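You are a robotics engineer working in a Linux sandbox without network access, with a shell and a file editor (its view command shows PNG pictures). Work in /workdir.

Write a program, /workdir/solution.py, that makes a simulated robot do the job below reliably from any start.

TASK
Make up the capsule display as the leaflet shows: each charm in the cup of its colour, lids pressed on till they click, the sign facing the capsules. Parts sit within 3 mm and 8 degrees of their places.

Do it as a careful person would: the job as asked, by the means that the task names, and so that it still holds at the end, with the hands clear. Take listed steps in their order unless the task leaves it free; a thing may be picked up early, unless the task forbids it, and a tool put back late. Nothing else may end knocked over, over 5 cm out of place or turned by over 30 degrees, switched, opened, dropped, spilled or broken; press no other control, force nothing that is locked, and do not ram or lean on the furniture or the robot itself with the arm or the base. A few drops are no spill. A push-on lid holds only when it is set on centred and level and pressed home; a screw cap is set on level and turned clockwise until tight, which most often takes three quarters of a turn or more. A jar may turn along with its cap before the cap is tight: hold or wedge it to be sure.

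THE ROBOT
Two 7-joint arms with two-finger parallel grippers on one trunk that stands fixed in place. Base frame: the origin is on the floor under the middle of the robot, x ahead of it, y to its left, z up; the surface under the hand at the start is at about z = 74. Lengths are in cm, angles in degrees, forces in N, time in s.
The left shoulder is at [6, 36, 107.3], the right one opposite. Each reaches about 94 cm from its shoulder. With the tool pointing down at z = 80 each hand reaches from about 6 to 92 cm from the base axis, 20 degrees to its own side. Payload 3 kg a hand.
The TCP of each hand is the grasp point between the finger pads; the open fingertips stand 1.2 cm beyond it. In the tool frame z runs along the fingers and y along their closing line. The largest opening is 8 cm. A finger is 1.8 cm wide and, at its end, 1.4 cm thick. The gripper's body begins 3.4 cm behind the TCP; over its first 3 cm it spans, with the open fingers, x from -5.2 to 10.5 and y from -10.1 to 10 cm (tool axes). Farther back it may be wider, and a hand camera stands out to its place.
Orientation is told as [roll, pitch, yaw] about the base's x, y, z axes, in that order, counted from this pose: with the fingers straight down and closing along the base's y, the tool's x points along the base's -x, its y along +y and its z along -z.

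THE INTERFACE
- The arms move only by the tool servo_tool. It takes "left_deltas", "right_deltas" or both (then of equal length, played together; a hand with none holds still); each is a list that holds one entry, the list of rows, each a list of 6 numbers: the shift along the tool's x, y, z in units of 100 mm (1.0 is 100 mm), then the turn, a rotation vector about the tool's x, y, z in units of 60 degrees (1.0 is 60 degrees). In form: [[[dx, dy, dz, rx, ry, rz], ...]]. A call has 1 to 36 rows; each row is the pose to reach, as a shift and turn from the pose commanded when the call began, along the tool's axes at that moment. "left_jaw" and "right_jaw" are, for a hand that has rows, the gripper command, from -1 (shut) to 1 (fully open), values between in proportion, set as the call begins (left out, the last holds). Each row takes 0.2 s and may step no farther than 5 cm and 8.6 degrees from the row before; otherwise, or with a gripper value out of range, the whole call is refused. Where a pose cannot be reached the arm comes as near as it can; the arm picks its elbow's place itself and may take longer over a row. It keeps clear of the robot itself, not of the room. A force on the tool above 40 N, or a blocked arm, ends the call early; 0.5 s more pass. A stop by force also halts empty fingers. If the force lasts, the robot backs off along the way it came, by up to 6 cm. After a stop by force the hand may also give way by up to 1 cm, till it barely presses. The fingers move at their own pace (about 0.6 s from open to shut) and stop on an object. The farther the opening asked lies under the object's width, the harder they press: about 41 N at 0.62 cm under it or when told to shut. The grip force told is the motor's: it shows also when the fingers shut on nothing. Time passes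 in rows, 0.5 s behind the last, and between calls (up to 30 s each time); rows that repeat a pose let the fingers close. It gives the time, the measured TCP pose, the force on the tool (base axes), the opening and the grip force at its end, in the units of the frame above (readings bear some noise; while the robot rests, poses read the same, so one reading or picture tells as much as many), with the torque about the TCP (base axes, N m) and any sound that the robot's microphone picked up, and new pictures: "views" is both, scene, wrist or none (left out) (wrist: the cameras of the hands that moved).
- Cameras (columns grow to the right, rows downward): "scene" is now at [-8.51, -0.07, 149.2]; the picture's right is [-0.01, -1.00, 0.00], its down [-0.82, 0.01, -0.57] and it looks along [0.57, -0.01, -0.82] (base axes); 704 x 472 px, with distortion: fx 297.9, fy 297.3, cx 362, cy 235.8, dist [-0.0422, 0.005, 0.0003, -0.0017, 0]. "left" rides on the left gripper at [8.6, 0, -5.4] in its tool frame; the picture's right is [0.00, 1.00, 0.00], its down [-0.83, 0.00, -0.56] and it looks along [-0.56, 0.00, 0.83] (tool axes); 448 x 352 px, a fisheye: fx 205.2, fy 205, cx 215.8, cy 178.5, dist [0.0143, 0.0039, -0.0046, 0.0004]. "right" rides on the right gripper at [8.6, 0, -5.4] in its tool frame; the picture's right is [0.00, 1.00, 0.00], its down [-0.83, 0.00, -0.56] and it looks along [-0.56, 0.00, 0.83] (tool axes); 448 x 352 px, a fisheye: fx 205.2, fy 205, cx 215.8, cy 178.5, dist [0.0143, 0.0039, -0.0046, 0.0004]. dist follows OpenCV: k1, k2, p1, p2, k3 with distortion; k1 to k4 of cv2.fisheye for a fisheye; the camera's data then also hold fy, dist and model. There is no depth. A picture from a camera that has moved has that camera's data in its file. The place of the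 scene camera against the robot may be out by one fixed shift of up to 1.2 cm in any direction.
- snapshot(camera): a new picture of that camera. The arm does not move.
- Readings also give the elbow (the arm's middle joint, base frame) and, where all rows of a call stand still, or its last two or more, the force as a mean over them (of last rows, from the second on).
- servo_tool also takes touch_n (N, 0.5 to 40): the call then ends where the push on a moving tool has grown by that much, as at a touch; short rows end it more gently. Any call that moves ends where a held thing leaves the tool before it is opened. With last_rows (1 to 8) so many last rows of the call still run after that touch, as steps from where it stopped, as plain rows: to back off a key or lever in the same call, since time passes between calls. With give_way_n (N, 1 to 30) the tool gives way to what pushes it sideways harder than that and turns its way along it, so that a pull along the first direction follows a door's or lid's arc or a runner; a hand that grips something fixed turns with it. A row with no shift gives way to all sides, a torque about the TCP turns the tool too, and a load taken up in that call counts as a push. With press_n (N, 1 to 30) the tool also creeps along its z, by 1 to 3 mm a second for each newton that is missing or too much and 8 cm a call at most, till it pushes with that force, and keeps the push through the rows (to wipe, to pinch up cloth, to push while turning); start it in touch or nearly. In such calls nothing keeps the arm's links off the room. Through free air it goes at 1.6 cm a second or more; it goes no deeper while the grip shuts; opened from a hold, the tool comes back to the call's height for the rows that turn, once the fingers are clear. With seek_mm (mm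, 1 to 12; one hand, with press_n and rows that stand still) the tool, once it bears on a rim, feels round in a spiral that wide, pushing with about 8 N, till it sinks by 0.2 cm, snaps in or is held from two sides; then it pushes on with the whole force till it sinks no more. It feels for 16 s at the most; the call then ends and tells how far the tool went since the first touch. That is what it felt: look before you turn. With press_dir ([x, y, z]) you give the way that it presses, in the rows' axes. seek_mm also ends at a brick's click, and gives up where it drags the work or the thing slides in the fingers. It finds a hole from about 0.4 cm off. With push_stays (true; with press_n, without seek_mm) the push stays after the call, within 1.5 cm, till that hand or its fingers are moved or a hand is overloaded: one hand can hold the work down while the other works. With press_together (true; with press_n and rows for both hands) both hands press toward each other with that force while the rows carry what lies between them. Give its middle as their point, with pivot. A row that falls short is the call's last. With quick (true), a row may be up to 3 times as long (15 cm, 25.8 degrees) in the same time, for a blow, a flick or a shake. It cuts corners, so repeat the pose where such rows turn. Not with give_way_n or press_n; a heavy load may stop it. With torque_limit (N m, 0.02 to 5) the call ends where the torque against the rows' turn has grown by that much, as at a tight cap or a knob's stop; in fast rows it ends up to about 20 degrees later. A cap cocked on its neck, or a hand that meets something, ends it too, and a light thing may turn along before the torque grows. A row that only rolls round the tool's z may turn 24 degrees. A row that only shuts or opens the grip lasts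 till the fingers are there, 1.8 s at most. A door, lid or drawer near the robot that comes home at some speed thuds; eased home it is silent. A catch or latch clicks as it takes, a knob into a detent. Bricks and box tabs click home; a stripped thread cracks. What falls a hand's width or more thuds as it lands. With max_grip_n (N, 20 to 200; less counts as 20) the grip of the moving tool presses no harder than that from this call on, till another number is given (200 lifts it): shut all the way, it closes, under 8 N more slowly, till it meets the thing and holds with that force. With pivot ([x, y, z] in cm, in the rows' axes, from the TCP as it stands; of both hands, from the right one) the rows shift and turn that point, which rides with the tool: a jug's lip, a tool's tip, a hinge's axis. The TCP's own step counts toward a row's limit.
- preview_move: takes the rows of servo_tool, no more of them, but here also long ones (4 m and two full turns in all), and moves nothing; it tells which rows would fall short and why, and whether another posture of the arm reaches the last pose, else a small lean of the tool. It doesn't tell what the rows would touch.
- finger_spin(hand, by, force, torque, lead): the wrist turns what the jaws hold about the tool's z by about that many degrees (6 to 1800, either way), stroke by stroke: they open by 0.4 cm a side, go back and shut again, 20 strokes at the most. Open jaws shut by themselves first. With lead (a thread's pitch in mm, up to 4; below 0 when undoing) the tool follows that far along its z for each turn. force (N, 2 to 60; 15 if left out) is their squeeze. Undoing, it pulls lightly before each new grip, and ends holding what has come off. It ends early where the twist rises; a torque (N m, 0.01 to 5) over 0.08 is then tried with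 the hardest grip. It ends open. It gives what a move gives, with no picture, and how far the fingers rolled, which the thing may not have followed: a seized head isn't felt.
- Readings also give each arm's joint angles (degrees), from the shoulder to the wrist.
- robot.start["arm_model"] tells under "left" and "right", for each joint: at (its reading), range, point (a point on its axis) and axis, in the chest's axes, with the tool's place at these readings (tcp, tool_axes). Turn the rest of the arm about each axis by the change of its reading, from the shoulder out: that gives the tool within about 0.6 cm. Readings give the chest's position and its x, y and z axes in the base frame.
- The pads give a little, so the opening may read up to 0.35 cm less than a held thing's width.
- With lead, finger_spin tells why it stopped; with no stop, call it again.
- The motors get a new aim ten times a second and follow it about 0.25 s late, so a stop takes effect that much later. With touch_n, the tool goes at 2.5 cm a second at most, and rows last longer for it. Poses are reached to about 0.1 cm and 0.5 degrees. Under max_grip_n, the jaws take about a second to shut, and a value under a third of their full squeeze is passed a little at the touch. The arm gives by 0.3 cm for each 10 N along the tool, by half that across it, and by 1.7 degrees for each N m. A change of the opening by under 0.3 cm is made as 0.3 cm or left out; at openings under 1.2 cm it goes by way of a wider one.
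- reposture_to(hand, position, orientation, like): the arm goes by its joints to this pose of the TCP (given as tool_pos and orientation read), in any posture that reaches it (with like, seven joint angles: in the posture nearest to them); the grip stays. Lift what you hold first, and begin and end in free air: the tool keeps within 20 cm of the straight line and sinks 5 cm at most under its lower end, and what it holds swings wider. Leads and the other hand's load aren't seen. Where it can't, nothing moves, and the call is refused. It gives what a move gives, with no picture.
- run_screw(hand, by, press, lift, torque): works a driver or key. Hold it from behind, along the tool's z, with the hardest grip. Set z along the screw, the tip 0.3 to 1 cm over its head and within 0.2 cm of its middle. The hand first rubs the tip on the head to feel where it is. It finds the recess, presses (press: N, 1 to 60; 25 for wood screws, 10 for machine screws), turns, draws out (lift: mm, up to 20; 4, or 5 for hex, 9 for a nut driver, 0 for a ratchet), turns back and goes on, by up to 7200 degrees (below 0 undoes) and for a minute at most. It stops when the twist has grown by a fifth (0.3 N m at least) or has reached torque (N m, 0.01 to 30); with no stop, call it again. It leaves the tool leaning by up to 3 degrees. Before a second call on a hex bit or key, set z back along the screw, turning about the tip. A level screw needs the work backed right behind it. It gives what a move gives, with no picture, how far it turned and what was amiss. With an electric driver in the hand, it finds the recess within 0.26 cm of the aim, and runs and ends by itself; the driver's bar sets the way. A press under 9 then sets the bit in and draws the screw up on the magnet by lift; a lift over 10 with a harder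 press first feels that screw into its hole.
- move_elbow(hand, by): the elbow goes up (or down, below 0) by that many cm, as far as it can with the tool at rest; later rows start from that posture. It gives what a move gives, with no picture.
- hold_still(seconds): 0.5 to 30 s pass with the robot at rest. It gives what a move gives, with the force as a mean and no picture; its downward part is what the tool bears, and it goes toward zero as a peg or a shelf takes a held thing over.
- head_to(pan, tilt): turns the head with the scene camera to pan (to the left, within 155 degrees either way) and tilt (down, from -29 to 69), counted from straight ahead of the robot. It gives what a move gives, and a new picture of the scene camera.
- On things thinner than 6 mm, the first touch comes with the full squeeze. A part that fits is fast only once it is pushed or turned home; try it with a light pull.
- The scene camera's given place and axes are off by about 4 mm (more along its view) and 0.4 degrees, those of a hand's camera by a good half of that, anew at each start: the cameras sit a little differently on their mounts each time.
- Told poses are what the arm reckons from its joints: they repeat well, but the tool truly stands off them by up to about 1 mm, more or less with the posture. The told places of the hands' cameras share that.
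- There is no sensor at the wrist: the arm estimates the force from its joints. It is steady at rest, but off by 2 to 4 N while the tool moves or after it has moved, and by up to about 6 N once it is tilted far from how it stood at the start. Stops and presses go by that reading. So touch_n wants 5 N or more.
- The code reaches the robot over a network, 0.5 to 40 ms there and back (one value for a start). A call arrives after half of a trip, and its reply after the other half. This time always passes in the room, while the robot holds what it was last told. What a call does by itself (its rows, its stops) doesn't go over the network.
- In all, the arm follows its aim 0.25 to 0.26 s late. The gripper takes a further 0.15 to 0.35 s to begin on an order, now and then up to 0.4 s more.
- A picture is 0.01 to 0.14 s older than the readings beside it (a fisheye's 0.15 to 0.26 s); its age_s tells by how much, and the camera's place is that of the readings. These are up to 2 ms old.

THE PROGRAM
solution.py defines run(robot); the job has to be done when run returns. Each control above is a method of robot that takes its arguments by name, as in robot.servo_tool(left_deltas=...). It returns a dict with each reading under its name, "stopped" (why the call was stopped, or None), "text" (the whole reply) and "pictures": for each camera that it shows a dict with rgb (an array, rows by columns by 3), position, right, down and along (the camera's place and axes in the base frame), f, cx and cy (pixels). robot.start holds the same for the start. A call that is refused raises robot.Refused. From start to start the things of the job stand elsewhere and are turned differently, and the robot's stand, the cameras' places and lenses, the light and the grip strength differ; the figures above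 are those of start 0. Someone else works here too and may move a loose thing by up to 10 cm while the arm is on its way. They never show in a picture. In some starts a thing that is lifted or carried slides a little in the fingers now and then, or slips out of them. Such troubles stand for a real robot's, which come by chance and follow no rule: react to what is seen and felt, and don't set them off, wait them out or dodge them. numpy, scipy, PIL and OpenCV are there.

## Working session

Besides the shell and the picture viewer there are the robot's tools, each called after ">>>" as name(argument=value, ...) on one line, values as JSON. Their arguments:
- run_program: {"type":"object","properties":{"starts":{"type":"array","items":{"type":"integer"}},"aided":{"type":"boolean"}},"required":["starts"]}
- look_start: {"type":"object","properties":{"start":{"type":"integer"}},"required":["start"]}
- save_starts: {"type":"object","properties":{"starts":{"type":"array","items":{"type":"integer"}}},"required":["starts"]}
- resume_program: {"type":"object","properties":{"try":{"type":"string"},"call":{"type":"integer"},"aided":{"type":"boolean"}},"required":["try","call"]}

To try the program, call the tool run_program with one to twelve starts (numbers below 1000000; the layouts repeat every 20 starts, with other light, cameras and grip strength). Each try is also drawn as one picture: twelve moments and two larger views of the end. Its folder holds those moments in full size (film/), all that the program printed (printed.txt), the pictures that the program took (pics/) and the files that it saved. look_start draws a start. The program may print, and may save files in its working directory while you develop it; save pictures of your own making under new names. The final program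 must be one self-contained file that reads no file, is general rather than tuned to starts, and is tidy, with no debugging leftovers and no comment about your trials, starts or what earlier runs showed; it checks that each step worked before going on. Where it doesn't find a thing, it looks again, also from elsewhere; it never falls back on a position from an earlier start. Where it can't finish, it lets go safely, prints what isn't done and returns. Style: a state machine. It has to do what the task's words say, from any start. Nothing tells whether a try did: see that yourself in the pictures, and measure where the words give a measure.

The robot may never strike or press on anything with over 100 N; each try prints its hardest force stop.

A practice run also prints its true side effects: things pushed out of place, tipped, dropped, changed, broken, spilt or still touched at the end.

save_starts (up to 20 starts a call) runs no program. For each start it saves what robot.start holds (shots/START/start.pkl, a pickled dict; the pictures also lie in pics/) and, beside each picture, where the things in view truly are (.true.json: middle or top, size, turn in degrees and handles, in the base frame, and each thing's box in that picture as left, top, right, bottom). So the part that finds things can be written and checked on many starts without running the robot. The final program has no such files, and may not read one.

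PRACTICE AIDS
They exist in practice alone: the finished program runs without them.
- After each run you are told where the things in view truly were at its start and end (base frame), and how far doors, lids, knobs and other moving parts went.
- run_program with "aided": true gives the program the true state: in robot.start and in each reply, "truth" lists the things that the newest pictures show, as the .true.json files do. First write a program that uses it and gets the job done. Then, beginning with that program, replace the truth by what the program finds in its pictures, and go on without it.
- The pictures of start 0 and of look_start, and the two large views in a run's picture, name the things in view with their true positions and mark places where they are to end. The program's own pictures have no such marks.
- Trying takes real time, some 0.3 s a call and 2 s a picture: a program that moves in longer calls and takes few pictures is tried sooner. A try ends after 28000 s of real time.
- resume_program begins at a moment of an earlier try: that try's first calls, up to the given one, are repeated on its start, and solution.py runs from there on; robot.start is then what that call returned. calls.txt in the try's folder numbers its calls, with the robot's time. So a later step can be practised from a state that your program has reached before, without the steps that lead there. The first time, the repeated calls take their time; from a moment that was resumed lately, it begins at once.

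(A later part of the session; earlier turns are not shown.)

```bash
cd /workdir && sed -n 420,560p src/i_job.py; cat src/f_arm.py
```

```text
            arm.go(arm.aim[0] + (0, 0, 2.0), axes, step=0.5, turn=3.0, hold=1)
            return self.again(self.find_block)
        self.release(2.4)
        return self.check_sign

    # ------------------------------------------------------------------------ checking and putting right
    def look_into(self):
        """A picture from above the capsule in work."""
        bench, kind, colour = self.bench, *self.step
        self.last_seen = bench.seat(kind, colour)[:2]
        view = self.look_down(self.last_seen, TABLE_Z + 9.0, floor=TABLE_Z + 9.0)
        self.block_in(view, [Part("cup", colour, self.last_seen, z=WELL_Z).prism().corners(0.2)])
        return view

    def done(self, well=True):
        self.bench.placed.add(self.step)
        self.flawed += [self.step] * (not well)
        self.last_seen = self.others = None
        return self.choose

    def astray(self):
        """The part is not in its place: look for it from there."""
        self.lose(self.bench.seat(*self.step)[:2])
        return self.again(self.search)

    def check_cup(self):
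        view = self.look_into()
        seat = self.bench.seat(*self.step)
        pose, quality = fit([view], MOUTH, seat, (0, 1, 2), (8, 4, 2))
        DBG('cup in', pose - seat, quality)  #DBG
        return self.done() if quality > 0.7 and np.abs(pose - seat).max() < 0.3 else self.astray()

    def check_charm(self):
        """Measure the charm in its cup. One that is not flat there, nor to be found elsewhere, stands on edge."""
        colour, view = self.step[1], self.look_into()
        seat = self.bench.seat(*self.step)
        cup = fit([view], MOUTH, self.bench.seat("cup", colour), (0, 1), (8, 4, 2))[0]
        pose, quality = measure_charm(view, colour, cup[:2], seat[2])
        sides = EYELETS.get(colour, (1,))[0]
        self.miss = (cup + seat)[:2] / 2 - pose[:2], wrap(sides * (seat[5] - pose[5])) / sides
        DBG('charm in', (cup - seat)[:2], *self.miss, quality, face_lie(view, colour, pose))  #DBG
        if quality < 0.5:
            if self.step not in self.searched:
                return self.astray()
            self.miss = -heap_in(view, cup), 0.0
        off = max(np.linalg.norm(self.miss[0]) / NUDGE[0], abs(self.miss[1]) / NUDGE[1])
        if off > 1.0 and self.nudges[colour] < 8:
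            return self.nudge_charm
        return self.done(off < 1.7 and face_lie(view, colour, pose) == "upright")

    def nudge_charm(self):
        """Press one fingertip on the charm in its cup and slide it to the middle."""
        arm, bench, (shift, turn) = self.arm, self.bench, self.miss
        self.nudges[self.step[1]] += 1
        seat, turn = bench.seat(*self.step), float(np.clip(turn, -50.0, 50.0))
        top = seat[2] + CHARMS[self.step[1]].rings[..., 2].max() + TIP
        prisms, shape = bench.prisms(but=self.step[1]), hand_shape(8.0)

        def tcp(xy, yaw, side):
            return xy - turned((0.0, side * 4.7), yaw)

        def merit(way):
            yaws = way[0] + np.array([0.0, turn])
            places = tcp(seat[:2], yaws, way[1])
            return (room_left(prisms, shape, places, yaws, top).min() - abs(way[0] - arm.yaw) / 200.0
                    - 10.0 * np.any(~arm.turns_to(places, yaws) | ~arm.reaches(places)))

        yaw, side = max(((yaw, side) for yaw in arm.yaw + np.arange(-180, 181, 15) for side in (1, -1)), key=merit)
        begin = seat[:2] - 0.6 * shift
        self.fly(tcp(begin, yaw, side), yaw, top + 2.0, floor=TABLE_Z + 7.0, width=8.0)
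        touched = arm.go(raised(tcp(begin, yaw, side), top - 0.3), step=0.3, touch_n=5.0)
        DBG('nudge', yaw, side, touched, arm.pos[2] - top, arm.reading('force'))  #DBG
        z = arm.aim[0][2]
        arm.follow([(raised(tcp(begin + share * 1.1 * shift, yaw + share * turn, side), z), tool_axes(yaw + share * turn))
                    for share in np.r_[0, 0, 0, np.linspace(0, 1, 12)]], hold=1, press_n=5.0)
        arm.shift((0, 0, 3.0), step=0.6, hold=1)
        return self.check_charm

    def check_lid(self):
        view = self.look_into()
        seat = self.bench.seat(*self.step)
        DBG('lid on', self.arm.heard)  #DBG
        return self.done() if "snap" in self.arm.heard else self.astray()

    def check_sign(self):
        bench = self.bench
        seat = bench.seat(*self.step)
        front = seat[5] + 90.0
        bench.placed.add(self.step)
        view = self.look_down(seat[:2] - 8.0 * heading(front), CRUISE_Z + 4.0, wrap(front))
        pose, quality = fit([view], SIGN, seat, (0, 1, 3), (12, 6, 3, 2))
        DBG('sign in', pose - seat, quality)  #DBG
        if quality > 0.4:
            return self.done(np.linalg.norm(pose[:2] - seat[:2]) < 0.8 and faces_front(view, pose))
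        bench.placed.remove(self.step)
        return self.astray()

    def recover(self):
        """After a move that went wrong: go on with what the hand still holds, or look for what it has lost."""
        arm = self.arm
        if arm is None or self.step is None:
            return self.again(self.survey)
        if arm.grip and self.step[0] == "lid" and "snap" in arm.heard:
            self.release(arm.grip.width + 1.0)
            return self.check_lid
        place = arm.pos[:2]
        if any(hand.rolled for hand in self.arms):
            self.part_hands()
        arm.shift((0, 0, np.clip(CRUISE_Z - arm.pos[2], 0.0, 3.0)), hold=3)
        if arm.holding:
            return self.again(self.find_block if self.bench.block_lost else self.bring())
        if arm.grip:
            arm.grip = None
            self.lose(place)
            if np.linalg.norm(place - self.bench.seat(*self.step)[:2]) < 5.0:
                return self.again(self.checks[self.step[0]])
            return self.again(self.search)
        self.note(self.head_view())
        return self.again(self.choose)

    def finish(self):
        """Put back what the hand still holds, and take both hands away."""
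        arm = self.arm
        if arm and arm.holding:
            tcp = arm.grip.tcp(self.part.pose)
            self.fly(tcp[:2], self.move.pick.yaw, tcp[2])
            arm.go(tcp, step=0.5, hold=1, touch_n=6.0)
            self.release(arm.width + 1.1)
        self.use(None)


# ---------------------------------------------------------------------------- the arms
class Setback(Exception):
    """A step did not go as planned."""


class Arm:
    """One arm: its readings, the pose it was last told to take, and moves in the base frame."""

    def __init__(self, robot, side, readings):
        self.robot, self.side, self.readings = robot, side, readings
        model = robot.start["arm_model"][side]
        chest = np.array(readings["chest position"], float)
        self.shoulder = (chest + np.array(model["point"][0]) @ np.array(readings["chest axes"]))[:2]
        self.handed = -np.sign(model["axis"][-1][2])
        self.wrist_range = np.sort(-self.handed * np.array(model["range"][-1], float))
        self.aim = self.pos, self.axes
        self.mount = np.zeros(6)
        self.sign = np.sign(self.shoulder[1])
        self.home = np.array(HOME) * (1, self.sign, 1)
        self.heard = ""
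        self.grip = None           # how the hand holds a part, while it does
        self.offset = 0.0          # how far along its x the hand was off the grip's place when it shut

    def reading(self, name):
        return self.readings[f"{self.side}_{name}"]

    @property
    def pos(self):
        return np.array(self.reading("tool_pos"), float)

    @property
    def axes(self):
        return Rotation.from_euler("xyz", self.reading("orientation"), degrees=True).as_matrix() @ TOOL_DOWN

    @property
    def width(self):
        return float(self.reading("grip_width"))

    @property
    def yaw(self):
        """The yaw aimed at, counted on past a half turn as the wrist joint has it."""
        closing = self.aim[1][:, 1]
        yaw = math.degrees(math.atan2(-closing[0], closing[1]))
        by_joint = self.bearing(self.pos[:2]) - self.handed * self.reading("joint angles")[-1]
        return float(by_joint + wrap(yaw - by_joint))

    @property
    def pitch(self):
        return math.degrees(math.asin(np.clip(self.aim[1][2, 0], -1, 1)))

    @property
    def holding(self):
        return self.grip is not None and self.width > 0.5 * self.grip.width

    @property
    def rolled(self):
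        """Whether the hand points sideways."""
        return self.aim[1][2, 2] > -0.7

    @property
    def twisted(self):
        """Whether the elbow has wandered out of the arm's upright plane."""
        joints = self.reading("joint angles")
        return max(abs(joints[2]), abs(joints[4])) > 25.0

    def bearing(self, xy):
        d = np.asarray(xy) - self.shoulder
        return np.degrees(np.arctan2(d[..., 1], d[..., 0]))

    def span(self, xy):
        return np.linalg.norm(np.asarray(xy) - self.shoulder, axis=-1)

    def at_span(self, xy, least, most):
        """The nearest places that lie within these distances of the shoulder."""
        return self.shoulder + heading(self.bearing(xy)) * np.clip(self.span(xy), least, most)[..., None]

    def reaches(self, xy, spare=0.0):
        """Whether the hand can work here without meeting the other arm at its home."""
        other = np.min([np.linalg.norm(np.asarray(xy) * (1, -1) - place, axis=-1) for place in (self.shoulder, self.home[:2])], 0)
        return (np.minimum(self.span(xy), other) >= REACH[0] + spare) & (self.span(xy) <= REACH[1] - spare)

    def strain(self, xy):
        return 0.03 * np.maximum(self.span(xy) - 62.0, 0.0) + 0.1 * np.maximum(CRAMPED - self.span(xy), 0.0)

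    def turns_to(self, xy, yaw, spare=10.0):
        twist, spare = yaw - self.bearing(xy), spare + 60.0 * (self.span(xy) < CRAMPED - 2.0)
        return (twist >= self.wrist_range[0] + spare) & (twist <= self.wrist_range[1] - spare)

    def yaws_like(self, xy, yaw):
        """The ways of the wrist to give the hand this yaw at this place."""
        return [y for y in wrap(yaw) + np.array([-360, 0, 360]) if self.reaches(xy) and self.turns_to(xy, y)]

    def facing(self, back, level=1.0):
        """The pose that points level at the other hand, this far back from where they meet."""
        return MEETING + (0.0, self.sign * back, 0.0), spin([-90.0 * self.sign * level, 0, 0]) @ tool_axes(45.0 * self.sign)

    def follow(self, poses, step=4.5, turn=8.0, hold=0, width=None, **options):
        """Go through the poses (place, axes) on straight lines; tell whether an expected touch ended the move."""
        rows, (pos, axes) = [], self.aim
        for goal, goal_axes in poses:
            shift = np.asarray(goal, float) - pos
            twist = Rotation.from_matrix(goal_axes @ axes.T).as_rotvec(degrees=True)
            count = max(1, math.ceil(max(np.linalg.norm(shift) / step, np.linalg.norm(twist) / turn) - 1e-6))
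            rows += [(pos + shift * k / count, spin(twist * k / count) @ axes) for k in range(1, count + 1)]
            pos, axes = rows[-1]
        rows += rows[-1:] * hold
        if width is not None:
            options[f"{self.side}_jaw"] = float(np.clip(width / 4.0 - 1.0, -1.0, 1.0))
        return any(self._play(rows[first:first + 36], options) for first in range(0, len(rows), 36))

    def _play(self, rows, options):
        pos, axes = self.aim
        deltas = [[*(axes.T @ (p - pos) / 10.0), *(Rotation.from_matrix(axes.T @ a).as_rotvec(degrees=True) / 60.0)]
                  for p, a in rows]
        reply = self.robot.servo_tool(**{f"{self.side}_deltas": [np.array(deltas).tolist()]}, **options)
        self._take(reply, *rows[-1])
        stopped = reply["stopped"] or ""
        if "as was asked" in stopped or "seek_mm" in options:
            return True
        if stopped or ("out of reach" in reply["text"] and np.linalg.norm(rows[-1][0] - self.pos) > 0.3):
            raise Setback(stopped or "the arm fell short")
        return False

    def _take(self, reply, pos, axes):
        """Take in a reply. Where the arm is not where it was aimed, it has been given a new aim."""
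        self.readings.update(reply)
        self.heard += str(reply.get("heard", ""))
        astray = Rotation.from_matrix(axes.T @ self.axes).magnitude() > math.radians(1.2)
        self.aim = np.where(np.abs(pos - self.pos) > 0.14, self.pos, pos), self.axes if astray else axes

    def straighten(self):
        """At home, bring the joints back to their plain posture."""
        reply = self.robot.reposture_to(hand=self.side, position=self.home.tolist(), orientation=[0.0, 0.0, 0.0],
                                        like=HOME_JOINTS)
        self._take(reply, self.home, TOOL_DOWN)

    def go(self, pos, axes=None, **options):
        return self.follow([(pos, self.aim[1] if axes is None else axes)], **options)

    def shift(self, by, **options):
        return self.go(self.aim[0] + by, **options)

    def stay(self, rows, **options):
        return self.follow([self.aim], hold=rows - 1, **options)

    def look(self):
        picture = self.robot.snapshot(camera=self.side)["pictures"][self.side]
        return View(picture, (self.pos, self.axes, self.width)).remount(self.mount)

    def way(self, corners, yaw, spacing):
        """Places and yaws at even steps along a broken line; the wrist turns evenly on the way."""
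        corners = np.array([self.aim[0][:2], *corners])
        run = np.r_[0, np.cumsum(np.linalg.norm(np.diff(corners, axis=0), axis=1) + 1e-6)]
        share = np.linspace(0, 1, 2 + int(max(run[-1] / spacing, abs(yaw - self.yaw) / 7.0)))
        xy = np.column_stack([np.interp(share * run[-1], run, corners[:, k]) for k in (0, 1)])
        xy = self.at_span(xy, min(CRAMPED, *self.span(corners[[0, -1]])), np.inf)
        twists = np.array([self.yaw, yaw]) - self.bearing(corners[[0, -1]])
        return xy, self.bearing(xy) + np.interp(share, (0, 1), twists)

    def travel(self, corners, yaw, z, relief, shape, floor, spacing, pitch=0.0, **options):
        """Rise, follow a broken line just above the relief but no lower than floor, and sink to z."""
        xy, yaws = self.way(corners, yaw, spacing)
        heights = ndimage.maximum_filter1d(np.maximum(relief.lowest(shape, xy, yaws) + CLEAR, floor), 3)
        heights = np.maximum(heights, np.minimum(np.linspace(self.aim[0][2], z, len(xy)), max(self.aim[0][2], z)))
        steps = np.arange(len(xy))
        heights = (heights - spacing * np.abs(steps[:, None] - steps)).max(1)
        pitches = np.linspace(self.pitch, pitch, len(xy))
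        poses = [(raised(*place), tool_axes(*turn)) for place, turn in zip(zip(xy, heights), zip(yaws, pitches))]
        poses = poses[:1] + poses + poses[-1:] + [(raised(xy[-1], z), poses[-1][1])]
        return self.follow(poses, step=1.45 * spacing, hold=1, **options)
```

```bash
cd /workdir && cat src/h_grips.py; cat dev/t_pr.py; cat dev/t_mv.py; cat dev/ev.sh; ls runs | tail -30
```

```text
# ---------------------------------------------------------------------------- planning a pick and place
@dataclass(eq=False)
class Grip:
    """A way to hold a part from above: the hand's yaw and the TCP's place in the part's axes."""
    yaw: float
    xy: tuple
    height: float
    width: float
    force: float = 20.0
    penalty: float = 0.0
    pitch: float = 0.0
    play: float = 1.5

    def tcp(self, pose):
        return raised(pose[:2] + turned(self.xy, pose[5]), pose[2] + self.height)

    def load(self, part):
        """The held part's underside, from the TCP of a hand at zero yaw."""
        points = part.underside() - raised(self.xy, self.height)
        return raised(turned(points[:, :2], -self.yaw), points[:, 2])


def sure_grips(kind, colour):
    """Grips in which a part lies square and at a known place."""
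    if kind == "cup":
        return [Grip(yaw, (0, 0), 2.7, 4.7) for yaw in range(0, 360, 10)]
    if kind == "lid":
        return [Grip(yaw, (0, 0), 1.45, 4.7, 30.0) for yaw in range(0, 360, 10)]
    if kind == "sign":
        return [Grip(yaw, (0, 0), SIGN_H - 2.6, 0.3, 60.0, play=2.2) for yaw in (0, 180)]
    if colour == "blue":
        return [Grip(yaw, (0, 0), 2.1, 1.7) for yaw in range(0, 360, 90)]
    if colour == "yellow":
        return [Grip(yaw + flip, turned((0, 0.12), yaw), 1.9, 2.26) for yaw in range(0, 360, 72) for flip in (0, 180)]
    if colour == "pink":
        return [Grip(yaw, (0, -0.09), 1.9, 2.17) for yaw in (0, 180)]
    return [Grip(yaw, (0, 0.1), 1.9, 2.0) for yaw in (90, 270)]


def rough_grips(part):
    """Grips good enough to take a part out of a tight place or to turn it over."""
    width, yaws = 2.4 if part.kind == "charm" else 4.7, range(0, 360, 90 if part.kind == "charm" else 10)
    if part.lie == "inverted":
        return [Grip(yaw, (0, 0), {"cup": 2.2, "lid": 3.25, "charm": 1.9}[part.kind], width) for yaw in yaws]
    if part.lie == "tipped":
        return [Grip(yaw, (0, 0), 1.75 if part.kind == "charm" else 2.6, width, pitch=-20.0) for yaw in (90, 270)]
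    height = {"cup": 2.7, "lid": 1.5, "charm": 1.75}[part.kind]
    grips = [Grip(yaw, (0, 0), height, width, 20.0, 0.3 + abs(pitch) / 60.0, pitch, 1.1)
             for pitch in (0, -15, 18, 36) for yaw in range(0, 360, 10)]
    return grips + sure_grips(part.kind, part.colour) * (part.lie == "upright")


@dataclass
class Stance:
    """One pose of a hand at a part, and how good it is."""
    arm: Arm
    grip: Grip
    yaw: float
    room: float
    merit: float


def stances(arm, pose, grips, prisms, play=None):
    found = []
    for grip in grips:
        tcp = grip.tcp(pose)
        yaws = arm.yaws_like(tcp[:2], pose[5] + grip.yaw)
        if yaws:
            shape = hand_shape(grip.width + (grip.play if play is None else play), grip.pitch)
            room = float(room_left(prisms, shape, tcp[:2], yaws[0], tcp[2]))
            found += [Stance(arm, grip, yaw, room, -grip.penalty - arm.strain(tcp[:2]) - abs(yaw) / 900.0) for yaw in yaws]
    return found


@dataclass
class Move:
    pick: Stance
    put: Stance
    spot: np.ndarray = None     # where on the table the part is set down, if it does not go to its place

    @property
    def room(self):
        return min(self.pick.room, self.put.room)

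    @property
    def merit(self):
        return self.room + self.pick.merit + self.put.merit - abs(self.put.yaw - self.pick.yaw) / 500.0


def direct_move(bench, arms, part, colour):
    """The best move that takes an upright part straight to its place."""
    seat, grips = bench.seat(part.kind, colour), sure_grips(part.kind, colour)
    prisms = bench.prisms(without=part, but=colour)

    def puts(arm):
        return stances(arm, seat, grips, prisms, play=0.8)

    if part.kind == "charm":
        seat[2] = CUP_TOP + TIP - grips[0].height
        if all(put.room < 0.5 for arm in arms for put in puts(arm)):
            grips += [Grip(yaw, (0, 0), grips[0].height, 2.4, penalty=0.3) for yaw in range(0, 360, 10)]
    moves = []
    for arm in arms:
        pairs = product(stances(arm, part.pose, grips, bench.prisms(without=part)), puts(arm))
        moves += [Move(pick, put) for pick, put in pairs if part.kind in ("cup", "lid") or pick.grip is put.grip]
    return max(moves, key=lambda move: move.merit, default=None)


def staged_move(bench, arms, part, colour, pick=None):
    """The best move to a free spot of the table; on the way it turns over a part that needs it."""
    prisms, seat = bench.prisms(without=part), bench.seat(part.kind, colour)
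    picks = [pick] if pick else [found for arm in arms for found in stances(arm, part.pose, rough_grips(part), prisms)]
    if not picks:
        return None
    pick = max(picks, key=lambda stance: stance.room + stance.merit)
    arm, grip, near = pick.arm, pick.grip, part.xy
    if part.lie == "inverted":
        arm, near = next(other for other in arms if other is not arm), MEETING[:2]
        grip = replace(grip, height=HAND_GAP + part.height - grip.height)
    elif part.lie == "tipped":
        grip = replace(grip, pitch=45.0, height=1.7)
    spots = grid(np.arange(26, 76, 1.5), np.arange(-50, 50, 1.5), 0)[:, :2]
    spots = spots[bench.on_table(spots) & arm.reaches(spots, 3.0)
                  & np.any([other.reaches(spots, 3.0) for other in arms if other.reaches(seat[:2])], 0)]
    free = np.min([p.distance(spots) / (8.0 if p.top < TABLE_Z + 3.0 else 13.0) for p in prisms], 0)
    cost = np.linalg.norm(spots - near, axis=1) / 150.0 + arm.strain(spots) / 2.0 - np.minimum(free, 1.0)
    moves = []
    for spot in spots[np.argsort(cost)[:6]]:
        for turn in range(-150, 181, 30):
            pose = standing(spot, TABLE_Z, part.yaw + turn)
            moves += [Move(pick, put, pose) for put in stances(arm, pose, [grip], prisms)]
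    return max(moves, key=lambda move: move.put.room + move.merit, default=None)


def plan_move(bench, arms, part, colour, may_stage):
    direct = direct_move(bench, arms, part, colour) if part.lie == "upright" else None
    if part.kind == "sign" or (direct and direct.room > (0.7 if may_stage else 0.0)):
        return direct
    staged = staged_move(bench, arms, part, colour)
    return direct if direct and (not staged or direct.room > staged.room - 0.3) else staged


def carrying_line(bench, arm, goal, radius):
    """A short way for a load of this radius that leads over the bare table and round other things."""
    start = arm.aim[0][:2]
    corner = np.minimum(start, goal) - 18.0
    cells = np.indices((np.maximum(start, goal) + 18.0 - corner).astype(int))
    xy, index = corner + cells.reshape(2, -1).T, np.arange(cells[0].size).reshape(cells[0].shape)
    cost = 1.0 + 4.0 * ~bench.on_table(xy) + 50.0 * ~arm.reaches(xy, -1.0) + 3.0 * arm.strain(xy)
    for prism in bench.prisms():
        near = np.interp(prism.distance(xy) - radius, (0.0, 1.0, 3.0), (1.0, 0.5, 0.0))
        cost += near * min(prism.top - TABLE_Z, 8.0) * (1.5 if prism.half == BLOCK_HALF else 4.0)
    pairs = [(index[1:], index[:-1]), (index[:, 1:], index[:, :-1]),
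             (index[1:, 1:], index[:-1, :-1]), (index[1:, :-1], index[:-1, 1:])]
    one, other = (np.concatenate([pair[k].ravel() for pair in pairs]) for k in (0, 1))
    weights = (cost[one] + cost[other]) * np.linalg.norm(xy[one] - xy[other], axis=1)
    first, last = (np.linalg.norm(xy - end, axis=1).argmin() for end in (start, goal))
    onward = dijkstra(sparse.csr_matrix((weights, (one, other)), (len(xy),) * 2), False, last, True)[1]
    line = [first]
    while line[-1] != last:
        line.append(onward[line[-1]])
    return [*ndimage.gaussian_filter1d(xy[line], 1.5, axis=0, mode="nearest")[2:-2], goal]
import pickle,numpy as np,glob,sys,re
np.set_printoptions(precision=2,suppress=True,linewidth=200)
W={'pink':'heart','yellow':'star','blue':'dice','green':'bear'}
for f in sorted(glob.glob(f'/workdir/runs/{sys.argv[1]}/log.pkl')):
    log=pickle.load(open(f,'rb')); st,C=pickle.load(open(f.replace('log','calls'),'rb'))
    for k,l in enumerate(log):
        m=re.match(r"check_lid \('lid', '(\w+)",l['tag'])
        if not m or not re.match('line_up|press_lid',log[k-1]['tag']): continue
        a,b=log[k-1]['truth'],l['truth']
        def get(T,w,xy=None):
            c=[t for t in T or [] if w in t['name'] and (xy is None or np.linalg.norm(np.array(t['centre'][:2])-xy)<1.5)]; return c[0] if c else None
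        h0,h1=get(a,W[m[1]]+' charm'),get(b,W[m[1]]+' charm')
        if not(h0 and h1): continue
        xy=np.array(h0['centre'][:2]); c0,c1,l0=get(a,'cup',xy),get(b,'cup',xy),get(a,'lid',xy)
        if not(c0 and c1 and l0): continue
        P=lambda t:np.array(t['centre'][:2]); h=l['cam']; cs=C[log[k-1]['call']:l['call']]
        p0=np.array(log[k-1]['state'][h+'_tool_pos']); dn=[r for n,kw,r in cs if 'touch_n' in kw][-1]; sn=[r for n,kw,r in cs if 'snap' in str(r.get('heard'))]
        if not sn: continue
        off=P(l0)+(np.array(dn[h+'_tool_pos'])-p0)[:2]-P(c0)
        print(f.split('/')[-2][1:].replace('start',''),W[m[1]],h[0],'charm',P(h1)-P(h0),h1['yaw']-h0['yaw'],'cup',P(c1)-P(c0),'lid off',off,'tcp',np.array(sn[0][h+'_tool_pos'])-dn[h+'_tool_pos'],'F',sn[0][h+'_force'])
import pickle,numpy as np,glob,sys
# when do charms move after they were checked?
for f in sorted(glob.glob(f'/workdir/runs/{sys.argv[1]}/log.pkl')):
    log=pickle.load(open(f,'rb')); last={}
    for k,l in enumerate(log):
        T=l['truth'] or []
        for t in T:
            if 'charm' in t['name'] and 76.2<t['centre'][2]<76.8:
                c=[u for u in T if 'cup' in u['name'] and np.linalg.norm(np.subtract(u['centre'],t['centre'])[:2])<1.5]
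                if not c: continue
                x=np.r_[np.subtract(t['centre'],c[0]['centre'])[:2],t['yaw']]; o=last.get(t['name'])
                if o is not None and 'check_charm' not in l['tag'] and (np.abs(x-o[1])[:2].max()>0.15 or abs(x[2]-o[1][2])>2.5): print(f.split('/')[-2],t['name'],o[0],o[1].round(1),'->',k,l['tag'],x.round(1))
                last[t['name']]=(k,l['tag']),x
#!/bin/bash
# events of runs
for d in /workdir/runs/$1; do echo "== $(basename $d): $(tail -1 $d/printed.txt | cut -c1-150)"; awk '/^-- /{st=$2" "$3$4" c"$6" p"$8} /RAISED|FAULT|SETBACK/{print "  "st":"substr($0,4,90)} /measure.*(inverted|tipped|askew|None)/{print "  "st":"substr($0,4,90)}' $d/debug.txt | tr -d "'" | uniq | head -${2:-40}; done
010_start17
010_start9
011_start1
011_start13
011_start2
011_start5
012_start1
012_start13
012_start2
012_start5
013_start1
013_start2
014_start0
014_start2
014_start7
015_start1
015_start13
015_start9
016_start0
016_start3
016_start7
017_start1
017_start3
017_start9
018_start10
018_start11
018_start16
018_start18
018_start4
018_start6
```

```bash
cd /workdir && python dev/t_pr.py '01[678]_*'; dev/ev.sh '018_*' 8
```

```text
16_0 heart l charm [0.  0.2] -1.0 cup [0.  0.1] lid off [-0.03  0.2 ] tcp [ 0.1  -0.08 -0.33] F [-4.8, -1.1, 22.6]
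16_0 star l charm [0.1 0.2] 1.0 cup [0.1 0. ] lid off [-0.01  0.09] tcp [ 0.16 -0.08 -0.19] F [-5.1, 1.8, 23.1]
16_0 dice l charm [0. 0.] -1.0 cup [0. 0.] lid off [0.   0.02] tcp [ 0.09 -0.05 -0.36] F [-7.0, 2.4, 24.0]
16_0 bear l charm [0.  0.1] 2.0 cup [0.  0.1] lid off [0.01 0.14] tcp [ 0.03 -0.09 -0.35] F [-3.5, 1.3, 20.6]
16_7 heart l charm [ 0.1 -0.2] 1.0 cup [ 0.  -0.2] lid off [ 0.03 -0.08] tcp [ 0.01 -0.11 -0.2 ] F [-7.8, 5.4, 25.7]
16_7 star r charm [0. 0.] 0.0 cup [0.1 0.1] lid off [0.06 0.04] tcp [ 0.    0.06 -0.13] F [-7.6, -3.9, 25.5]
16_7 dice r charm [0.1 0.4] 0.0 cup [0.1 0.2] lid off [0.08 0.21] tcp [-0.01  0.02 -0.27] F [-6.1, -2.2, 22.6]
17_3 heart l charm [0.2 0. ] -1.0 cup [0.1 0. ] lid off [-0.03 -0.01] tcp [ 0.13 -0.05 -0.25] F [-6.7, 1.5, 21.8]
17_3 star r charm [0.2 0. ] 1.0 cup [0.1 0.1] lid off [ 0.16 -0.05] tcp [ 0.1   0.01 -0.36] F [-8.3, -3.4, 21.5]
17_3 dice r charm [ 0.2 -0.1] 1.0 cup [ 0.2 -0.1] lid off [ 0.21 -0.09] tcp [ 0.06  0.   -0.3 ] F [-9.1, -4.9, 22.2]
17_3 bear r charm [0.1 0. ] 0.0 cup [0.2 0. ] lid off [ 0.08 -0.05] tcp [ 0.1   0.07 -0.26] F [-5.8, -3.7, 23.2]
17_9 heart l charm [0. 0.] 0.0 cup [-0.1 -0.1] lid off [-0.07  0.12] tcp [ 0.07 -0.13 -0.21] F [-2.4, 0.4, 22.5]
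17_9 dice r charm [0.2 0. ] 0.0 cup [0.2 0. ] lid off [ 0.27 -0.09] tcp [ 0.08  0.13 -0.29] F [-5.0, -4.4, 22.6]
17_9 bear r charm [-0.1  0.3] 0.0 cup [0.  0.2] lid off [-0.04  0.23] tcp [ 0.08  0.01 -0.27] F [-4.0, -4.6, 22.4]
18_18 heart r charm [0. 0.] 1.0 cup [0.1 0. ] lid off [0.02 0.08] tcp [ 0.12  0.   -0.2 ] F [-3.1, -4.5, 24.1]
18_18 star r charm [0. 0.] 0.0 cup [0.1 0. ] lid off [0.02 0.01] tcp [ 0.14  0.   -0.23] F [-6.8, -3.9, 23.7]
18_18 dice r charm [ 0.5 -0.3] 0.0 cup [0.1 0. ] lid off [ 0.15 -0.01] tcp [ 0.07  0.03 -0.17] F [-9.8, -3.2, 24.9]
18_18 bear r charm [0. 0.] 1.0 cup [0.1 0. ] lid off [-0.06  0.04] tcp [ 0.12 -0.02 -0.14] F [-6.2, -1.6, 23.5]
18_6 heart r charm [ 0.1 -0.2] -1.0 cup [ 0.2 -0.1] lid off [ 0.09 -0.08] tcp [ 0.14  0.03 -0.3 ] F [-4.9, -0.9, 22.6]
18_6 star r charm [0.2 0. ] 1.0 cup [0.2 0.1] lid off [0.14 0.09] tcp [ 0.15  0.01 -0.25] F [-8.4, -2.0, 23.0]
18_6 dice r charm [0.2 0.1] 0.0 cup [0.2 0.1] lid off [0.06 0.12] tcp [ 0.09  0.06 -0.15] F [-8.1, -1.7, 25.1]
18_6 bear r charm [0.1 0.2] 0.0 cup [0.  0.2] lid off [-0.05  0.15] tcp [ 0.1   0.08 -0.22] F [-3.7, -2.5, 22.8]
== 018_start10: Not done: blue charm, green charm, pink lid, yellow lid, blue lid, green lid, teal sign
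  set_down (charm,pink) c116 p37: SETBACK 1 locate
  approach (charm,blue) c176 p52: measure charm [ 43.24 -31.89  74.     0.     0.   259.74] tipped
  approach (charm,blue) c176 p52: SETBACK 1 locate
  approach (charm,blue) c180 p54: measure charm [ 43.28 -31.88  74.     0.     0.   259.67] tipped
  approach (charm,blue) c180 p54: SETBACK 2 locate
  approach (charm,blue) c184 p56: measure charm [ 43.25 -31.9   74.     0.     0.   259.55] tipped
  approach (charm,blue) c184 p56: SETBACK 3 locate
  approach (charm,blue) c188 p58: measure charm [ 43.25 -31.9   74.     0.     0.   259.32] tipped
== 018_start11: Not done: blue charm, green charm, pink lid, yellow lid, blue lid, green lid, teal sign
  locate (charm,blue) c155 p47: measure charm [ 42.05  -1.2   74.     0.     0.   373.5 ] tipped
  locate (charm,blue) c155 p47: SETBACK 1 locate
  search (charm,blue) c157 p48: SETBACK 2 locate
  locate (charm,blue) c159 p49: measure charm [ 42.02  -1.18  74.     0.     0.   373.94] tipped
  locate (charm,blue) c159 p49: SETBACK 3 locate
  search (charm,blue) c161 p50: SETBACK 4 locate
  locate (charm,blue) c163 p51: measure charm [ 42.07  -1.18  74.     0.     0.   374.51] tipped
  locate (charm,blue) c163 p51: SETBACK 5 locate
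== 018_start16: Not done: blue charm, green charm, pink lid, yellow lid, blue lid, green lid, teal sign
  locate (charm,blue) c165 p48: measure charm [ 64.15 -14.92  74.     0.     0.   234.81] tipped
  locate (charm,blue) c165 p48: SETBACK 1 locate
  search (charm,blue) c167 p49: SETBACK 2 locate
  set_down (charm,blue) c182 p54: SETBACK 3 locate
  locate (charm,blue) c185 p54: measure charm [ 33.61  -8.07  74.     0.     0.   574.33] tipped
  approach (charm,blue) c190 p55: measure charm [ 33.63  -8.11  74.     0.     0.   574.45] tipped
  set_down (charm,blue) c200 p58: SETBACK 4 locate
  locate (charm,blue) c205 p58: measure charm [ 33.32  -6.5   74.     0.     0.   605.47] tipped
== 018_start18: Not done: blue charm
  set_down (charm,pink) c115 p37: SETBACK 1 locate
  carry (charm,pink) c129 p41: RAISED stopped in row 7 (right hand): the held thing left the tool; the commanded pose is
  recover (charm,pink) c130 p41: SETBACK 3 search
  search (charm,pink) c131 p41: SETBACK 4 locate
  locate (charm,blue) c181 p55: measure charm [ 50.55   1.91  74.     0.     0.   339.13] tipped
  locate (charm,blue) c181 p55: SETBACK 1 locate
  search (charm,blue) c183 p56: SETBACK 2 locate
  locate (charm,blue) c185 p57: measure charm [ 50.53   1.93  74.     0.     0.   699.63] tipped
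== 018_start4: Not done: blue charm, green charm, pink lid, yellow lid, blue lid, green lid, teal sign
  take (charm,blue) c161 p50: SETBACK 1 locate
  set_down (charm,blue) c178 p54: SETBACK 2 locate
  approach (charm,blue) c183 p55: measure charm [ 32.15   5.43  74.     0.     0.   293.92] tipped
  approach (charm,blue) c183 p55: SETBACK 3 locate
  locate (charm,blue) c185 p56: measure charm [ 32.09   5.45  74.     0.     0.   293.62] tipped
  approach (charm,blue) c187 p57: measure charm [ 32.04   5.57  74.     0.     0.   294.93] tipped
  set_down (charm,blue) c198 p60: SETBACK 4 locate
  locate (charm,blue) c203 p60: measure charm [ 31.38  12.67  74.     0.     0.   295.25] tipped
== 018_start6: The display is made up.
  set_down (cup,pink) c37 p13: SETBACK 1 locate
  carry (cup,blue) c90 p29: RAISED stopped in row 9 (right hand): the held thing left the tool; the commanded pose is
  recover (cup,blue) c91 p29: SETBACK 2 search
  search (cup,blue) c92 p29: SETBACK 3 locate
  set_down (charm,yellow) c168 p52: SETBACK 1 locate
```

```bash
cd /workdir && cat dev/rec.py dev/main.py dev/e_only.py; ls dev; ls runs/018_start18; grep -n "press\|lid down" runs/018_start18/debug.txt | cut -c1-200
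```

```text
# ---- dev only: record calls
import pickle as _pickle, time as _time
class Recorder:
    def __init__(s, robot):
        s._r=robot; s.start=robot.start; s.Refused=robot.Refused; s.log=[]; s.calls=[]; s.tag=''; s.state=dict(robot.start); s.truth=robot.start.get('truth')
    def __getattr__(s,name):
        f=getattr(s._r,name)
        def call(**kw):
            rep=f(**kw)
            s.state.update(rep); s.truth=rep.get('truth',s.truth)
            s.calls.append((name,kw,rep))
            for cam,pic in rep.get('pictures',{}).items():
                s.log.append(dict(tag=s.tag,cam=cam,pic=pic,call=len(s.calls),truth=rep.get('truth'),state={k:v for k,v in s.state.items() if k not in('pictures','arm_model','truth')}))
            return rep
        return call
    def save(s):
        _pickle.dump(s.log,open('log.pkl','wb'))
        _pickle.dump((s.start,[(n,k,{a:b for a,b in r.items() if a!='pictures'}) for n,k,r in s.calls]),open('calls.pkl','wb'))
def truth_prisms(T,skip=None):
    P=[]
    for t in T:
        if t is skip: continue
        xy=np.array(t['centre'][:2]); top=t['foot_top_z'][1]; n=t['name']
        if 'block' in n: P.append(Prism(xy,top,t['yaw'],BLOCK_HALF))
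        elif n=='capsule sign': P+= [Prism(xy,top,t['yaw'],SIGN_HALF),Prism(xy,TABLE_Z+REST_H,t['yaw'],REST_HALF)]
        elif n=='leaflet': P.append(Prism(xy,top,t['yaw'],(21,9.65),rise=LEAFLET_RISE))
        elif 'cup' in n or 'lid' in n: P.append(Prism(xy,top,radius=2.4))
        elif 'charm' in n: P.append(Prism(xy,top,radius=1.4))
    return P


# ---- dev only
np.set_printoptions(precision=2,suppress=True,linewidth=200)
_R=None; _F=None
def DBG(*a):
    if a[0]=='--': _R.tag=a[1]+' '+str(a[2]); print('--',a[1],a[2],'call',len(_R.calls),'pic',len(_R.log),'t',_R.state.get('time'),file=_F)
    else: print('   ',*[round(x,2) if isinstance(x,float) else x for x in a],file=_F)
    _F.flush()
def run(robot):
    global _R,_F
    _F=open('debug.txt','w')
    _R=Recorder(robot)
    try: Job(_R).run()
    finally: _R.save(); _F.close()


# ---- experiment: some steps only
STEPS=[('cup','pink'),('cup','green'),('charm','pink'),('charm','green'),('sign','teal')]
NUDGE=(0.05,2.0)
base.py
calls.py
cam.py
ds.py
e1.py
e2.py
e3.py
e4.py
e5.py
e_drop.py
e_fault.py
e_flip.py
e_only.py
e_sign.py
ed.py
ev.sh
main.py
mont.py
mounts.pkl
rec.py
rows.py
show.py
sub.py
t_aim.py
t_ch.py
t_ch2.py
t_emp.py
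t_emp2.py
t_err.py
t_face.py
t_false.py
t_fl.py
t_hand.py
t_hov.py
t_in.py
t_lid.py
t_lie.py
t_lu.py
t_mv.py
t_pr.py
t_ring.py
t_sg.py
t_sg2.py
t_slip.py
t_spot.py
t_stray.py
t_tip.py
t_tmp.py
t_w.py
calls.pkl
calls.txt
debug.txt
film
film.png
log.pkl
pics
printed.txt
solution.py
289:-- press_lid ('lid', 'pink') call 295 pic 94 t 562.9
290:    lid down [ 0.03 -0.    0.15] True [1.4, 0.2, 1.7] 4.64
291:    press {'press_n': 10.0} [0.08 0.03 0.08] [0.1, -0.5, 9.3] 4.64  None
292:    press {'press_n': 24.0} [ 0.15 -0.   -0.05] [-3.1, -4.5, 24.1] 4.63 snap None
310:-- press_lid ('lid', 'yellow') call 316 pic 100 t 597.4
311:    lid down [0.08 0.03 0.04] True [0.1, 0.6, 0.8] 4.75
312:    press {'press_n': 10.0} [0.16 0.04 0.01] [-1.7, -1.3, 9.2] 4.75  None
313:    press {'press_n': 24.0} [ 0.22  0.03 -0.19] [-6.8, -3.9, 23.7] 4.75 snap None
331:-- press_lid ('lid', 'blue') call 337 pic 106 t 633.9
332:    lid down [ 0.08  0.13 -0.01] True [0.5, 0.7, 1.2] 4.64
333:    press {'press_n': 10.0} [ 0.13  0.17 -0.05] [-3.0, -0.4, 10.1] 4.64  None
334:    press {'press_n': 24.0} [ 0.15  0.16 -0.18] [-9.8, -3.2, 24.9] 4.63 snap None
352:-- press_lid ('lid', 'green') call 358 pic 112 t 669.9
353:    lid down [0.07 0.09 0.11] False [-0.3, -0.1, 5.2] 4.63
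354:    press {'press_n': 10.0} [0.12 0.07 0.08] [-0.6, 0.6, 10.2] 4.63  None
355:    press {'press_n': 24.0} [ 0.19  0.07 -0.03] [-6.2, -1.6, 23.5] 4.63 snap None
```

```bash
cd /workdir && ls -l --time-style=full-iso runs/01[78]_*/calls.pkl runs/01[78]_*/solution.py | awk '{print $7,$9}' | cut -c1-8,19-; nproc; free -g | head -2; head -30 dev/e_sign.py; grep -ln "resume\|replay" dev/*.py
```

```text
22:11:18 runs/017_start1/calls.pkl
22:02:42 runs/017_start1/solution.py
22:40:11 runs/017_start3/calls.pkl
22:02:43 runs/017_start3/solution.py
22:36:34 runs/017_start9/calls.pkl
22:02:42 runs/017_start9/solution.py
23:23:23 runs/018_start10/calls.pkl
23:08:32 runs/018_start10/solution.py
23:19:11 runs/018_start11/calls.pkl
23:09:21 runs/018_start11/solution.py
23:31:53 runs/018_start16/calls.pkl
23:08:32 runs/018_start16/solution.py
23:27:10 runs/018_start18/calls.pkl
23:09:21 runs/018_start18/solution.py
23:28:59 runs/018_start4/calls.pkl
23:08:32 runs/018_start4/solution.py
23:25:43 runs/018_start6/calls.pkl
23:08:33 runs/018_start6/solution.py
2
               total        used        free      shared  buff/cache   available
Mem:               3           0           2           0           1           3


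# ---- experiment: the slot's tolerance
STEPS=STEPS[-1:]
class Job(Job):
    def slot_sign(self):
        arm=self.arm
        tcp,axes=self.line_up()
        def tr(w): return [t for t in _R.truth if w in t['name']]
        DBG('TRUTH',tr('capsule sign'),tr('block'),self.bench.block,arm.pos,arm.yaw,tcp)
        hover=BLOCK_Z+0.35+self.move.pick.grip.height
        X,Y=heading(self.bench.block[5]),heading(self.bench.block[5]+90)
        arm.go(raised(tcp[:2]+1.5*Y,hover),axes,hold=1); arm.look()
        arm.go(raised(tcp[:2],hover),axes,hold=1); arm.look()
        for dx,dy,dw in [(0,0,0),(0,.06,0),(0,.12,0),(0,.2,0),(0,-.06,0),(0,-.12,0),(0,-.2,0),(0,0,0),(.15,0,0),(.3,0,0),(-.15,0,0),(-.3,0,0),(0,0,1),(0,0,-1),(0,0,0)]:
            xy=tcp[:2]+dx*X+dy*Y; A=spin([0,0,dw])@axes
            arm.go(raised(xy,hover+0.3),A,hold=1)
            t=arm.go(raised(xy,hover-1.2),step=0.2,hold=1,touch_n=5.0)
            e=arm.pos-tcp
            DBG('TRY',dx,dy,dw,t,'err',np.array([e[:2]@X,e[:2]@Y]),'depth',hover-0.35-arm.pos[2],'F',arm.reading('force'),'yaw',wrap(arm.reading('orientation')[2]-self.bench.block[5]),arm.reading('orientation')[:2])
            arm.go(raised(xy,hover+0.3),step=0.8)
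        tcp,axes=self.line_up()
        DBG('TRUTH',tr('capsule sign'),tr('block'),self.bench.block,arm.pos,arm.yaw,tcp)
        return super().slot_sign
    def finish(self):
        b=self.bench.block
        for s in (1,-1):
            c=placed(np.array([0,SLOT_Y,0]),b)[:2]
            try: self.look_down(c-s*9*heading(b[5]+90),CRUISE_Z+2,wrap(b[5]+s*90))
            except Setback: pass
```

```bash
cd /workdir && cat src/g_bench.py
```

```text
# ---------------------------------------------------------------------------- what is known of the table
@dataclass(eq=False)
class Part:
    """A loose part, where it was last seen, by how much that may be out, and how it lies."""
    kind: str
    colour: str
    xy: np.ndarray
    yaw: float = 0.0
    z: float = TABLE_Z
    doubt: float = 0.0
    lie: str = "upright"        # or "inverted", "tipped" (a quarter turn over) or "askew"

    @property
    def pose(self):
        return standing(self.xy, self.z, self.yaw)

    @property
    def radius(self):
        return {"sign": SIGN_HALF[0], "charm": 1.3}.get(self.kind, LID_R)

    @property
    def height(self):
        if self.lie in ("tipped", "askew") and self.kind != "sign":
            return 2.0 * self.radius
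        return {"cup": CUP_H, "lid": LID_H, "sign": SIGN_H}.get(self.kind, 1.7 if self.colour == "blue" else 1.3)

    def prism(self):
        if self.kind == "sign":
            return Prism(self.xy, self.z + SIGN_H, self.yaw, SIGN_HALF, self.doubt + 0.15)
        return Prism(self.xy, self.z + self.height, radius=self.radius + self.doubt)

    def underside(self):
        """Points round the part's foot in its own axes, as low as they may get in the hand."""
        low = -SAG[self.kind] - 1.5 * (self.lie == "askew")
        if self.kind == "sign":
            return grid(np.linspace(-5, 5, 9), [0.0], low)
        return raised(np.vstack([circle(self.radius, 12), [(0, 0)]]), low)


class Bench:
    """The block, what is already in it, the loose parts and all that must not be touched."""

    def __init__(self):
        self.block = self.rest = self.top = None
        self.fixtures, self.loose, self.placed = [], [], set()
        self.block_lost = False

    def seat(self, kind, colour):
        """The pose in which a part is to end, z at its foot."""
        if kind == "sign":
            return standing(placed(np.array([0, SLOT_Y, 0]), self.block), SLOT_Z, self.block[5])
        return standing(placed(raised(well_place(colour), 0.0), self.block), SEAT_Z[kind], self.block[5])

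    def contents(self, but=None):
        """What is in the block, apart from the capsule of one colour."""
        seats = [(kind, colour, self.seat(kind, colour)) for kind, colour in sorted(self.placed) if colour != but]
        return [Part(kind, colour, pose[:2], pose[5], pose[2]).prism() for kind, colour, pose in seats]

    def block_prism(self):
        return Prism(self.block[:2], BLOCK_Z, self.block[5], BLOCK_HALF)

    def furniture(self):
        return self.fixtures + self.stands()

    def stands(self):
        """The block and the sign's rest, as far as they are known."""
        return ([] if self.block is None else [self.block_prism()]) + [self.rest] * (self.rest is not None)

    def prisms(self, without=None, but=None):
        return self.furniture() + self.contents(but) + [part.prism() for part in self.loose if part is not without]

    def find(self, kind, colour):
        """The loose parts that may be the one wanted, likeliest first."""
        parts = [part for part in self.loose if part.kind == kind and part.colour in (colour, None)]
        return sorted(parts, key=lambda part: part.doubt + np.linalg.norm(part.xy - self.block[:2]) / 15.0
                      + 3.0 * ~self.on_table(part.xy, 1.5))

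    def on_table(self, xy, margin=4.0):
        plan, inset = self.top
        return plan.at(inset, np.asarray(xy, float)) > margin

    def note_table(self, view):
        """Take the table's extent and the things of other work from a view of the head."""
        plan = Plan(view, TABLE_Z)
        bare = plan.opened(plan.table & (plan.light > 0.72 * np.median(plan.light[plan.table])), 0.7)
        bare |= covered(plan, self.stands())
        top = ndimage.binary_fill_holes(max(plan.blobs(plan.grown(bare, 0.5), 1.0), key=plan.area))
        self.top = plan, plan.CELL * ndimage.distance_transform_edt(top)
        self.fixtures, self.loose = spot_leaflets(view, self.block[:2]) + spot_trays(view), []
        self.note(view)

    def note_sign(self, view, doubt):
        if ("sign", "teal") in self.placed:
            return
        known = self.find("sign", "teal")
        sign = spot_sign(view, self.fixtures)
        if sign and not (known and np.linalg.norm(sign.xy - known[0].xy) < 2.5):
            sign.z, sign.doubt = TABLE_Z + REST_SEAT, doubt
            self.loose = [part for part in self.loose if part.kind != "sign"] + [sign]
            self.rest = Prism(sign.xy, TABLE_Z + REST_H, sign.yaw, REST_HALF, doubt)

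    def note(self, view):
        """Bring the loose parts up to date: forget those whose place is bare, and add what shows."""
        self.note_sign(view, 0.8)
        plan = Plan(view, TABLE_Z + 1.1)
        bare = plan.table & (plan.greyness < 0.035)
        self.loose = [part for part in self.loose if part.kind == "sign"
                      or not plan.at(bare, part.xy + np.vstack([circle(0.4, 6), circle(0.8 + part.doubt, 12)])).all()]
        signs = [part.prism() for part in self.find("sign", "teal")]
        for new in spot_parts(plan, self.furniture() + self.contents() + signs):
            new.doubt = 1.0 if view.tool is None else 0.2 + 0.5 * float(plan.at(plan.slant, new.xy))
            if np.linalg.norm(new.xy - self.block[:2]) > KIT_RADIUS:
                continue
            same = [old for old in self.loose if old.colour == new.colour and np.linalg.norm(old.xy - new.xy) < 2.8]
            if not any(old.doubt < new.doubt and np.linalg.norm(old.xy - new.xy) < 0.5 + new.doubt for old in same):
                self.loose = [old for old in self.loose if old not in same] + [new]

    def note_stray(self, view, kind, colour):
        """Look for a fallen part on the block."""
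        signs = [part.prism() for part in self.find("sign", "teal")]
        stray = spot_stray(view, self.block_prism(), self.contents() + signs, kind, colour)
        if stray:
            self.take_off(stray)
            self.loose.append(stray)

    def take_off(self, part):
        """Forget a part, with whatever else was noted for it."""
        self.loose = [other for other in self.loose if np.linalg.norm(other.xy - part.xy) > part.radius
                      and (other.kind == "sign" or other.z == TABLE_Z)]


def still_there(view, part):
    """Whether a picture shows an upright part's outline where it was measured."""
    solid = LID if part.kind == "lid" else (CUPS if part.kind == "cup" else CHARMS)[part.colour]
    pose, quality = fit([view], solid, part.pose, (0, 1), (6, 3, 2))
    DBG('still there', pose - part.pose, quality)  #DBG
    return quality > 0.33 and np.linalg.norm(pose[:2] - part.xy) < 0.35


def cup_lie(view, part):
    """An upright cup shows its mouth. On the block it may lean into a well, and does not count as upright."""
    if part.z > TABLE_Z:
        return outline_lie(view, part)
    pose = fit([view], CUPS[part.colour], part.pose, (0, 1), (14, 6))[0]
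    mouth, quality = fit([view], MOUTH, best_pose(view, MOUTH, pose, [0.0], 0.36), (0, 1), (3, 2))
    if quality > 0.55:
        return mouth, "upright"
    pose, quality = fit([view], CUPS[part.colour], pose + (0, 0, CUP_H, 180, 0, 0), (0, 1, 2), (6, 3, 2))
    if quality > 0.7 and abs(pose[2] - part.z - CUP_H) < 0.8:
        return standing(pose, part.z), "inverted"
    return outline_lie(view, part)


def lid_lie(view, part):
    """A lid's size in the picture tells how high its rim is: an inverted one has it on top."""
    if part.z > TABLE_Z:
        pose, quality = fit([view], LID, part.pose, (0, 1, 2), (20, 12, 6, 3))
        return pose, "askew" if quality > 0.35 else None
    pose, quality = fit([view], LID_RING, part.pose + (0, 0, 0.8, 0, 0, 0), (0, 1, 2), (14, 6, 3, 2))
    if quality < 0.55 or not -0.8 < pose[2] - part.z < 3.2:
        return part.pose, "askew" if quality > 0.3 else None
    if pose[2] > part.z + 1.3:
        return standing(pose, part.z), "inverted"
    return fit([view], LID_RING, standing(pose, part.z), (0, 1), (3, 2))[0], "upright"


def face_lie(view, colour, pose):
    """How a flat charm lies: the bear has to show its muzzle and the dice its single pip, not its blank."""
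    top = CHARMS[colour].rings[..., 2].max()
    if colour == "green":
        muzzle = view.sample(view.tint, view.project(placed(np.array([(0.0, -0.45, top)]), pose)))
        return "upright" if np.linalg.norm(muzzle) < 0.6 else "inverted"
    if colour == "blue":
        spots = np.vstack([(0, 0), turned(circle(0.6, 4), 45)])[:, None] + np.vstack([(0, 0), circle(0.22, 8)])
        red, _, blue = view.sample(view.soft, view.project(placed(raised(spots, top), pose))).T
        pips = red[0] - np.percentile(red[1:], 90, axis=0) > 0.11 * blue[0].mean()
        return "tipped" if pips[1:].sum() > 1 else "upright" if pips[0] else "inverted"
    return "upright"


def charm_lie(view, part):
    """A charm's pose and lie. A tipped dice is to be rolled about its eyelet."""
    pose, quality = measure_charm(view, part.colour, part.xy, part.z)
    if quality < 0.55:
        return outline_lie(view, part)
    lie = face_lie(view, part.colour, pose)
    return pose + (0, 0, 0, 0, 0, 90 * (lie == "tipped")), lie


def heap_in(view, cup):
    """The way from a cup's middle to what stands highest in it, and so is brightest."""
    xy = np.vstack([circle(radius, 24) for radius in (0.6, 0.9, 1.2, 1.5)])
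    light = view.sample(view.mix("bright"), view.project(raised(cup[:2] + xy, CUP_TOP - 0.3)))
    return unit(xy[light >= np.percentile(light, 75)].mean(0))


def outline_lie(view, part):
    """A part that does not lie flat: the middle and the long axis of its patch of colour."""
    plan = Plan(view, part.z + part.radius)
    for blob in plan.blobs(plan.of_part(part.colour), 1.3 * part.radius ** 2):
        xy = plan.xy[blob]
        if np.linalg.norm(xy.mean(0) - part.xy) < part.radius and plan.area(blob) < 4.5 * part.radius ** 2:
            spreads, axes = np.linalg.eigh(np.cov(xy.T))
            lie = "tipped" if spreads[0] < 0.6 * spreads[1] else "askew"
            return standing(xy.mean(0), part.z, math.degrees(math.atan2(axes[1, 1], axes[0, 1]))), lie
    return part.pose, None


def faces_front(view, pose):
    """Whether a sign at this pose has its print on the side away from its y; its back is plain."""
    face = np.insert(grid(np.linspace(-4, 4, 25), np.linspace(2.5, 7.8, 16), 0)[:, :2], 1, 0.0, axis=1)
    printed = np.mean(~coloured(view.sample(view.tint, view.project(placed(face, pose))), "teal", 0.35))
    return (printed > 0.15) == ((view.pos - pose[:3]) @ attitude(pose)[:, 1] < 0)


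def sign_lie(view, part):
    pose, quality = fit([view], SIGN, part.pose, (0, 1, 5), (16, 8, 4, 2))
    DBG('sign fit', quality)  #DBG
    if not faces_front(view, pose):
        pose[5] = wrap(pose[5] + 180.0)
    return pose, "upright" if quality > 0.5 else None


def examine(view, part, fallen):
    """Fit a loose part's pose in a picture and find how it lies; tell whether it is there.

    Only a part that has fallen can lie other than upright.
    """
    pose, lie = {"cup": cup_lie, "lid": lid_lie, "charm": charm_lie, "sign": sign_lie}[part.kind](view, part)
    DBG('measure', part.kind, pose, lie)  #DBG
    there = lie == "upright" or (fallen and lie is not None)
    if there:
        part.xy, part.yaw, part.doubt, part.lie = pose[:2], pose[5], 0.0, lie
        part.z = max(pose[2], min(part.z, BLOCK_Z))
    return there
```

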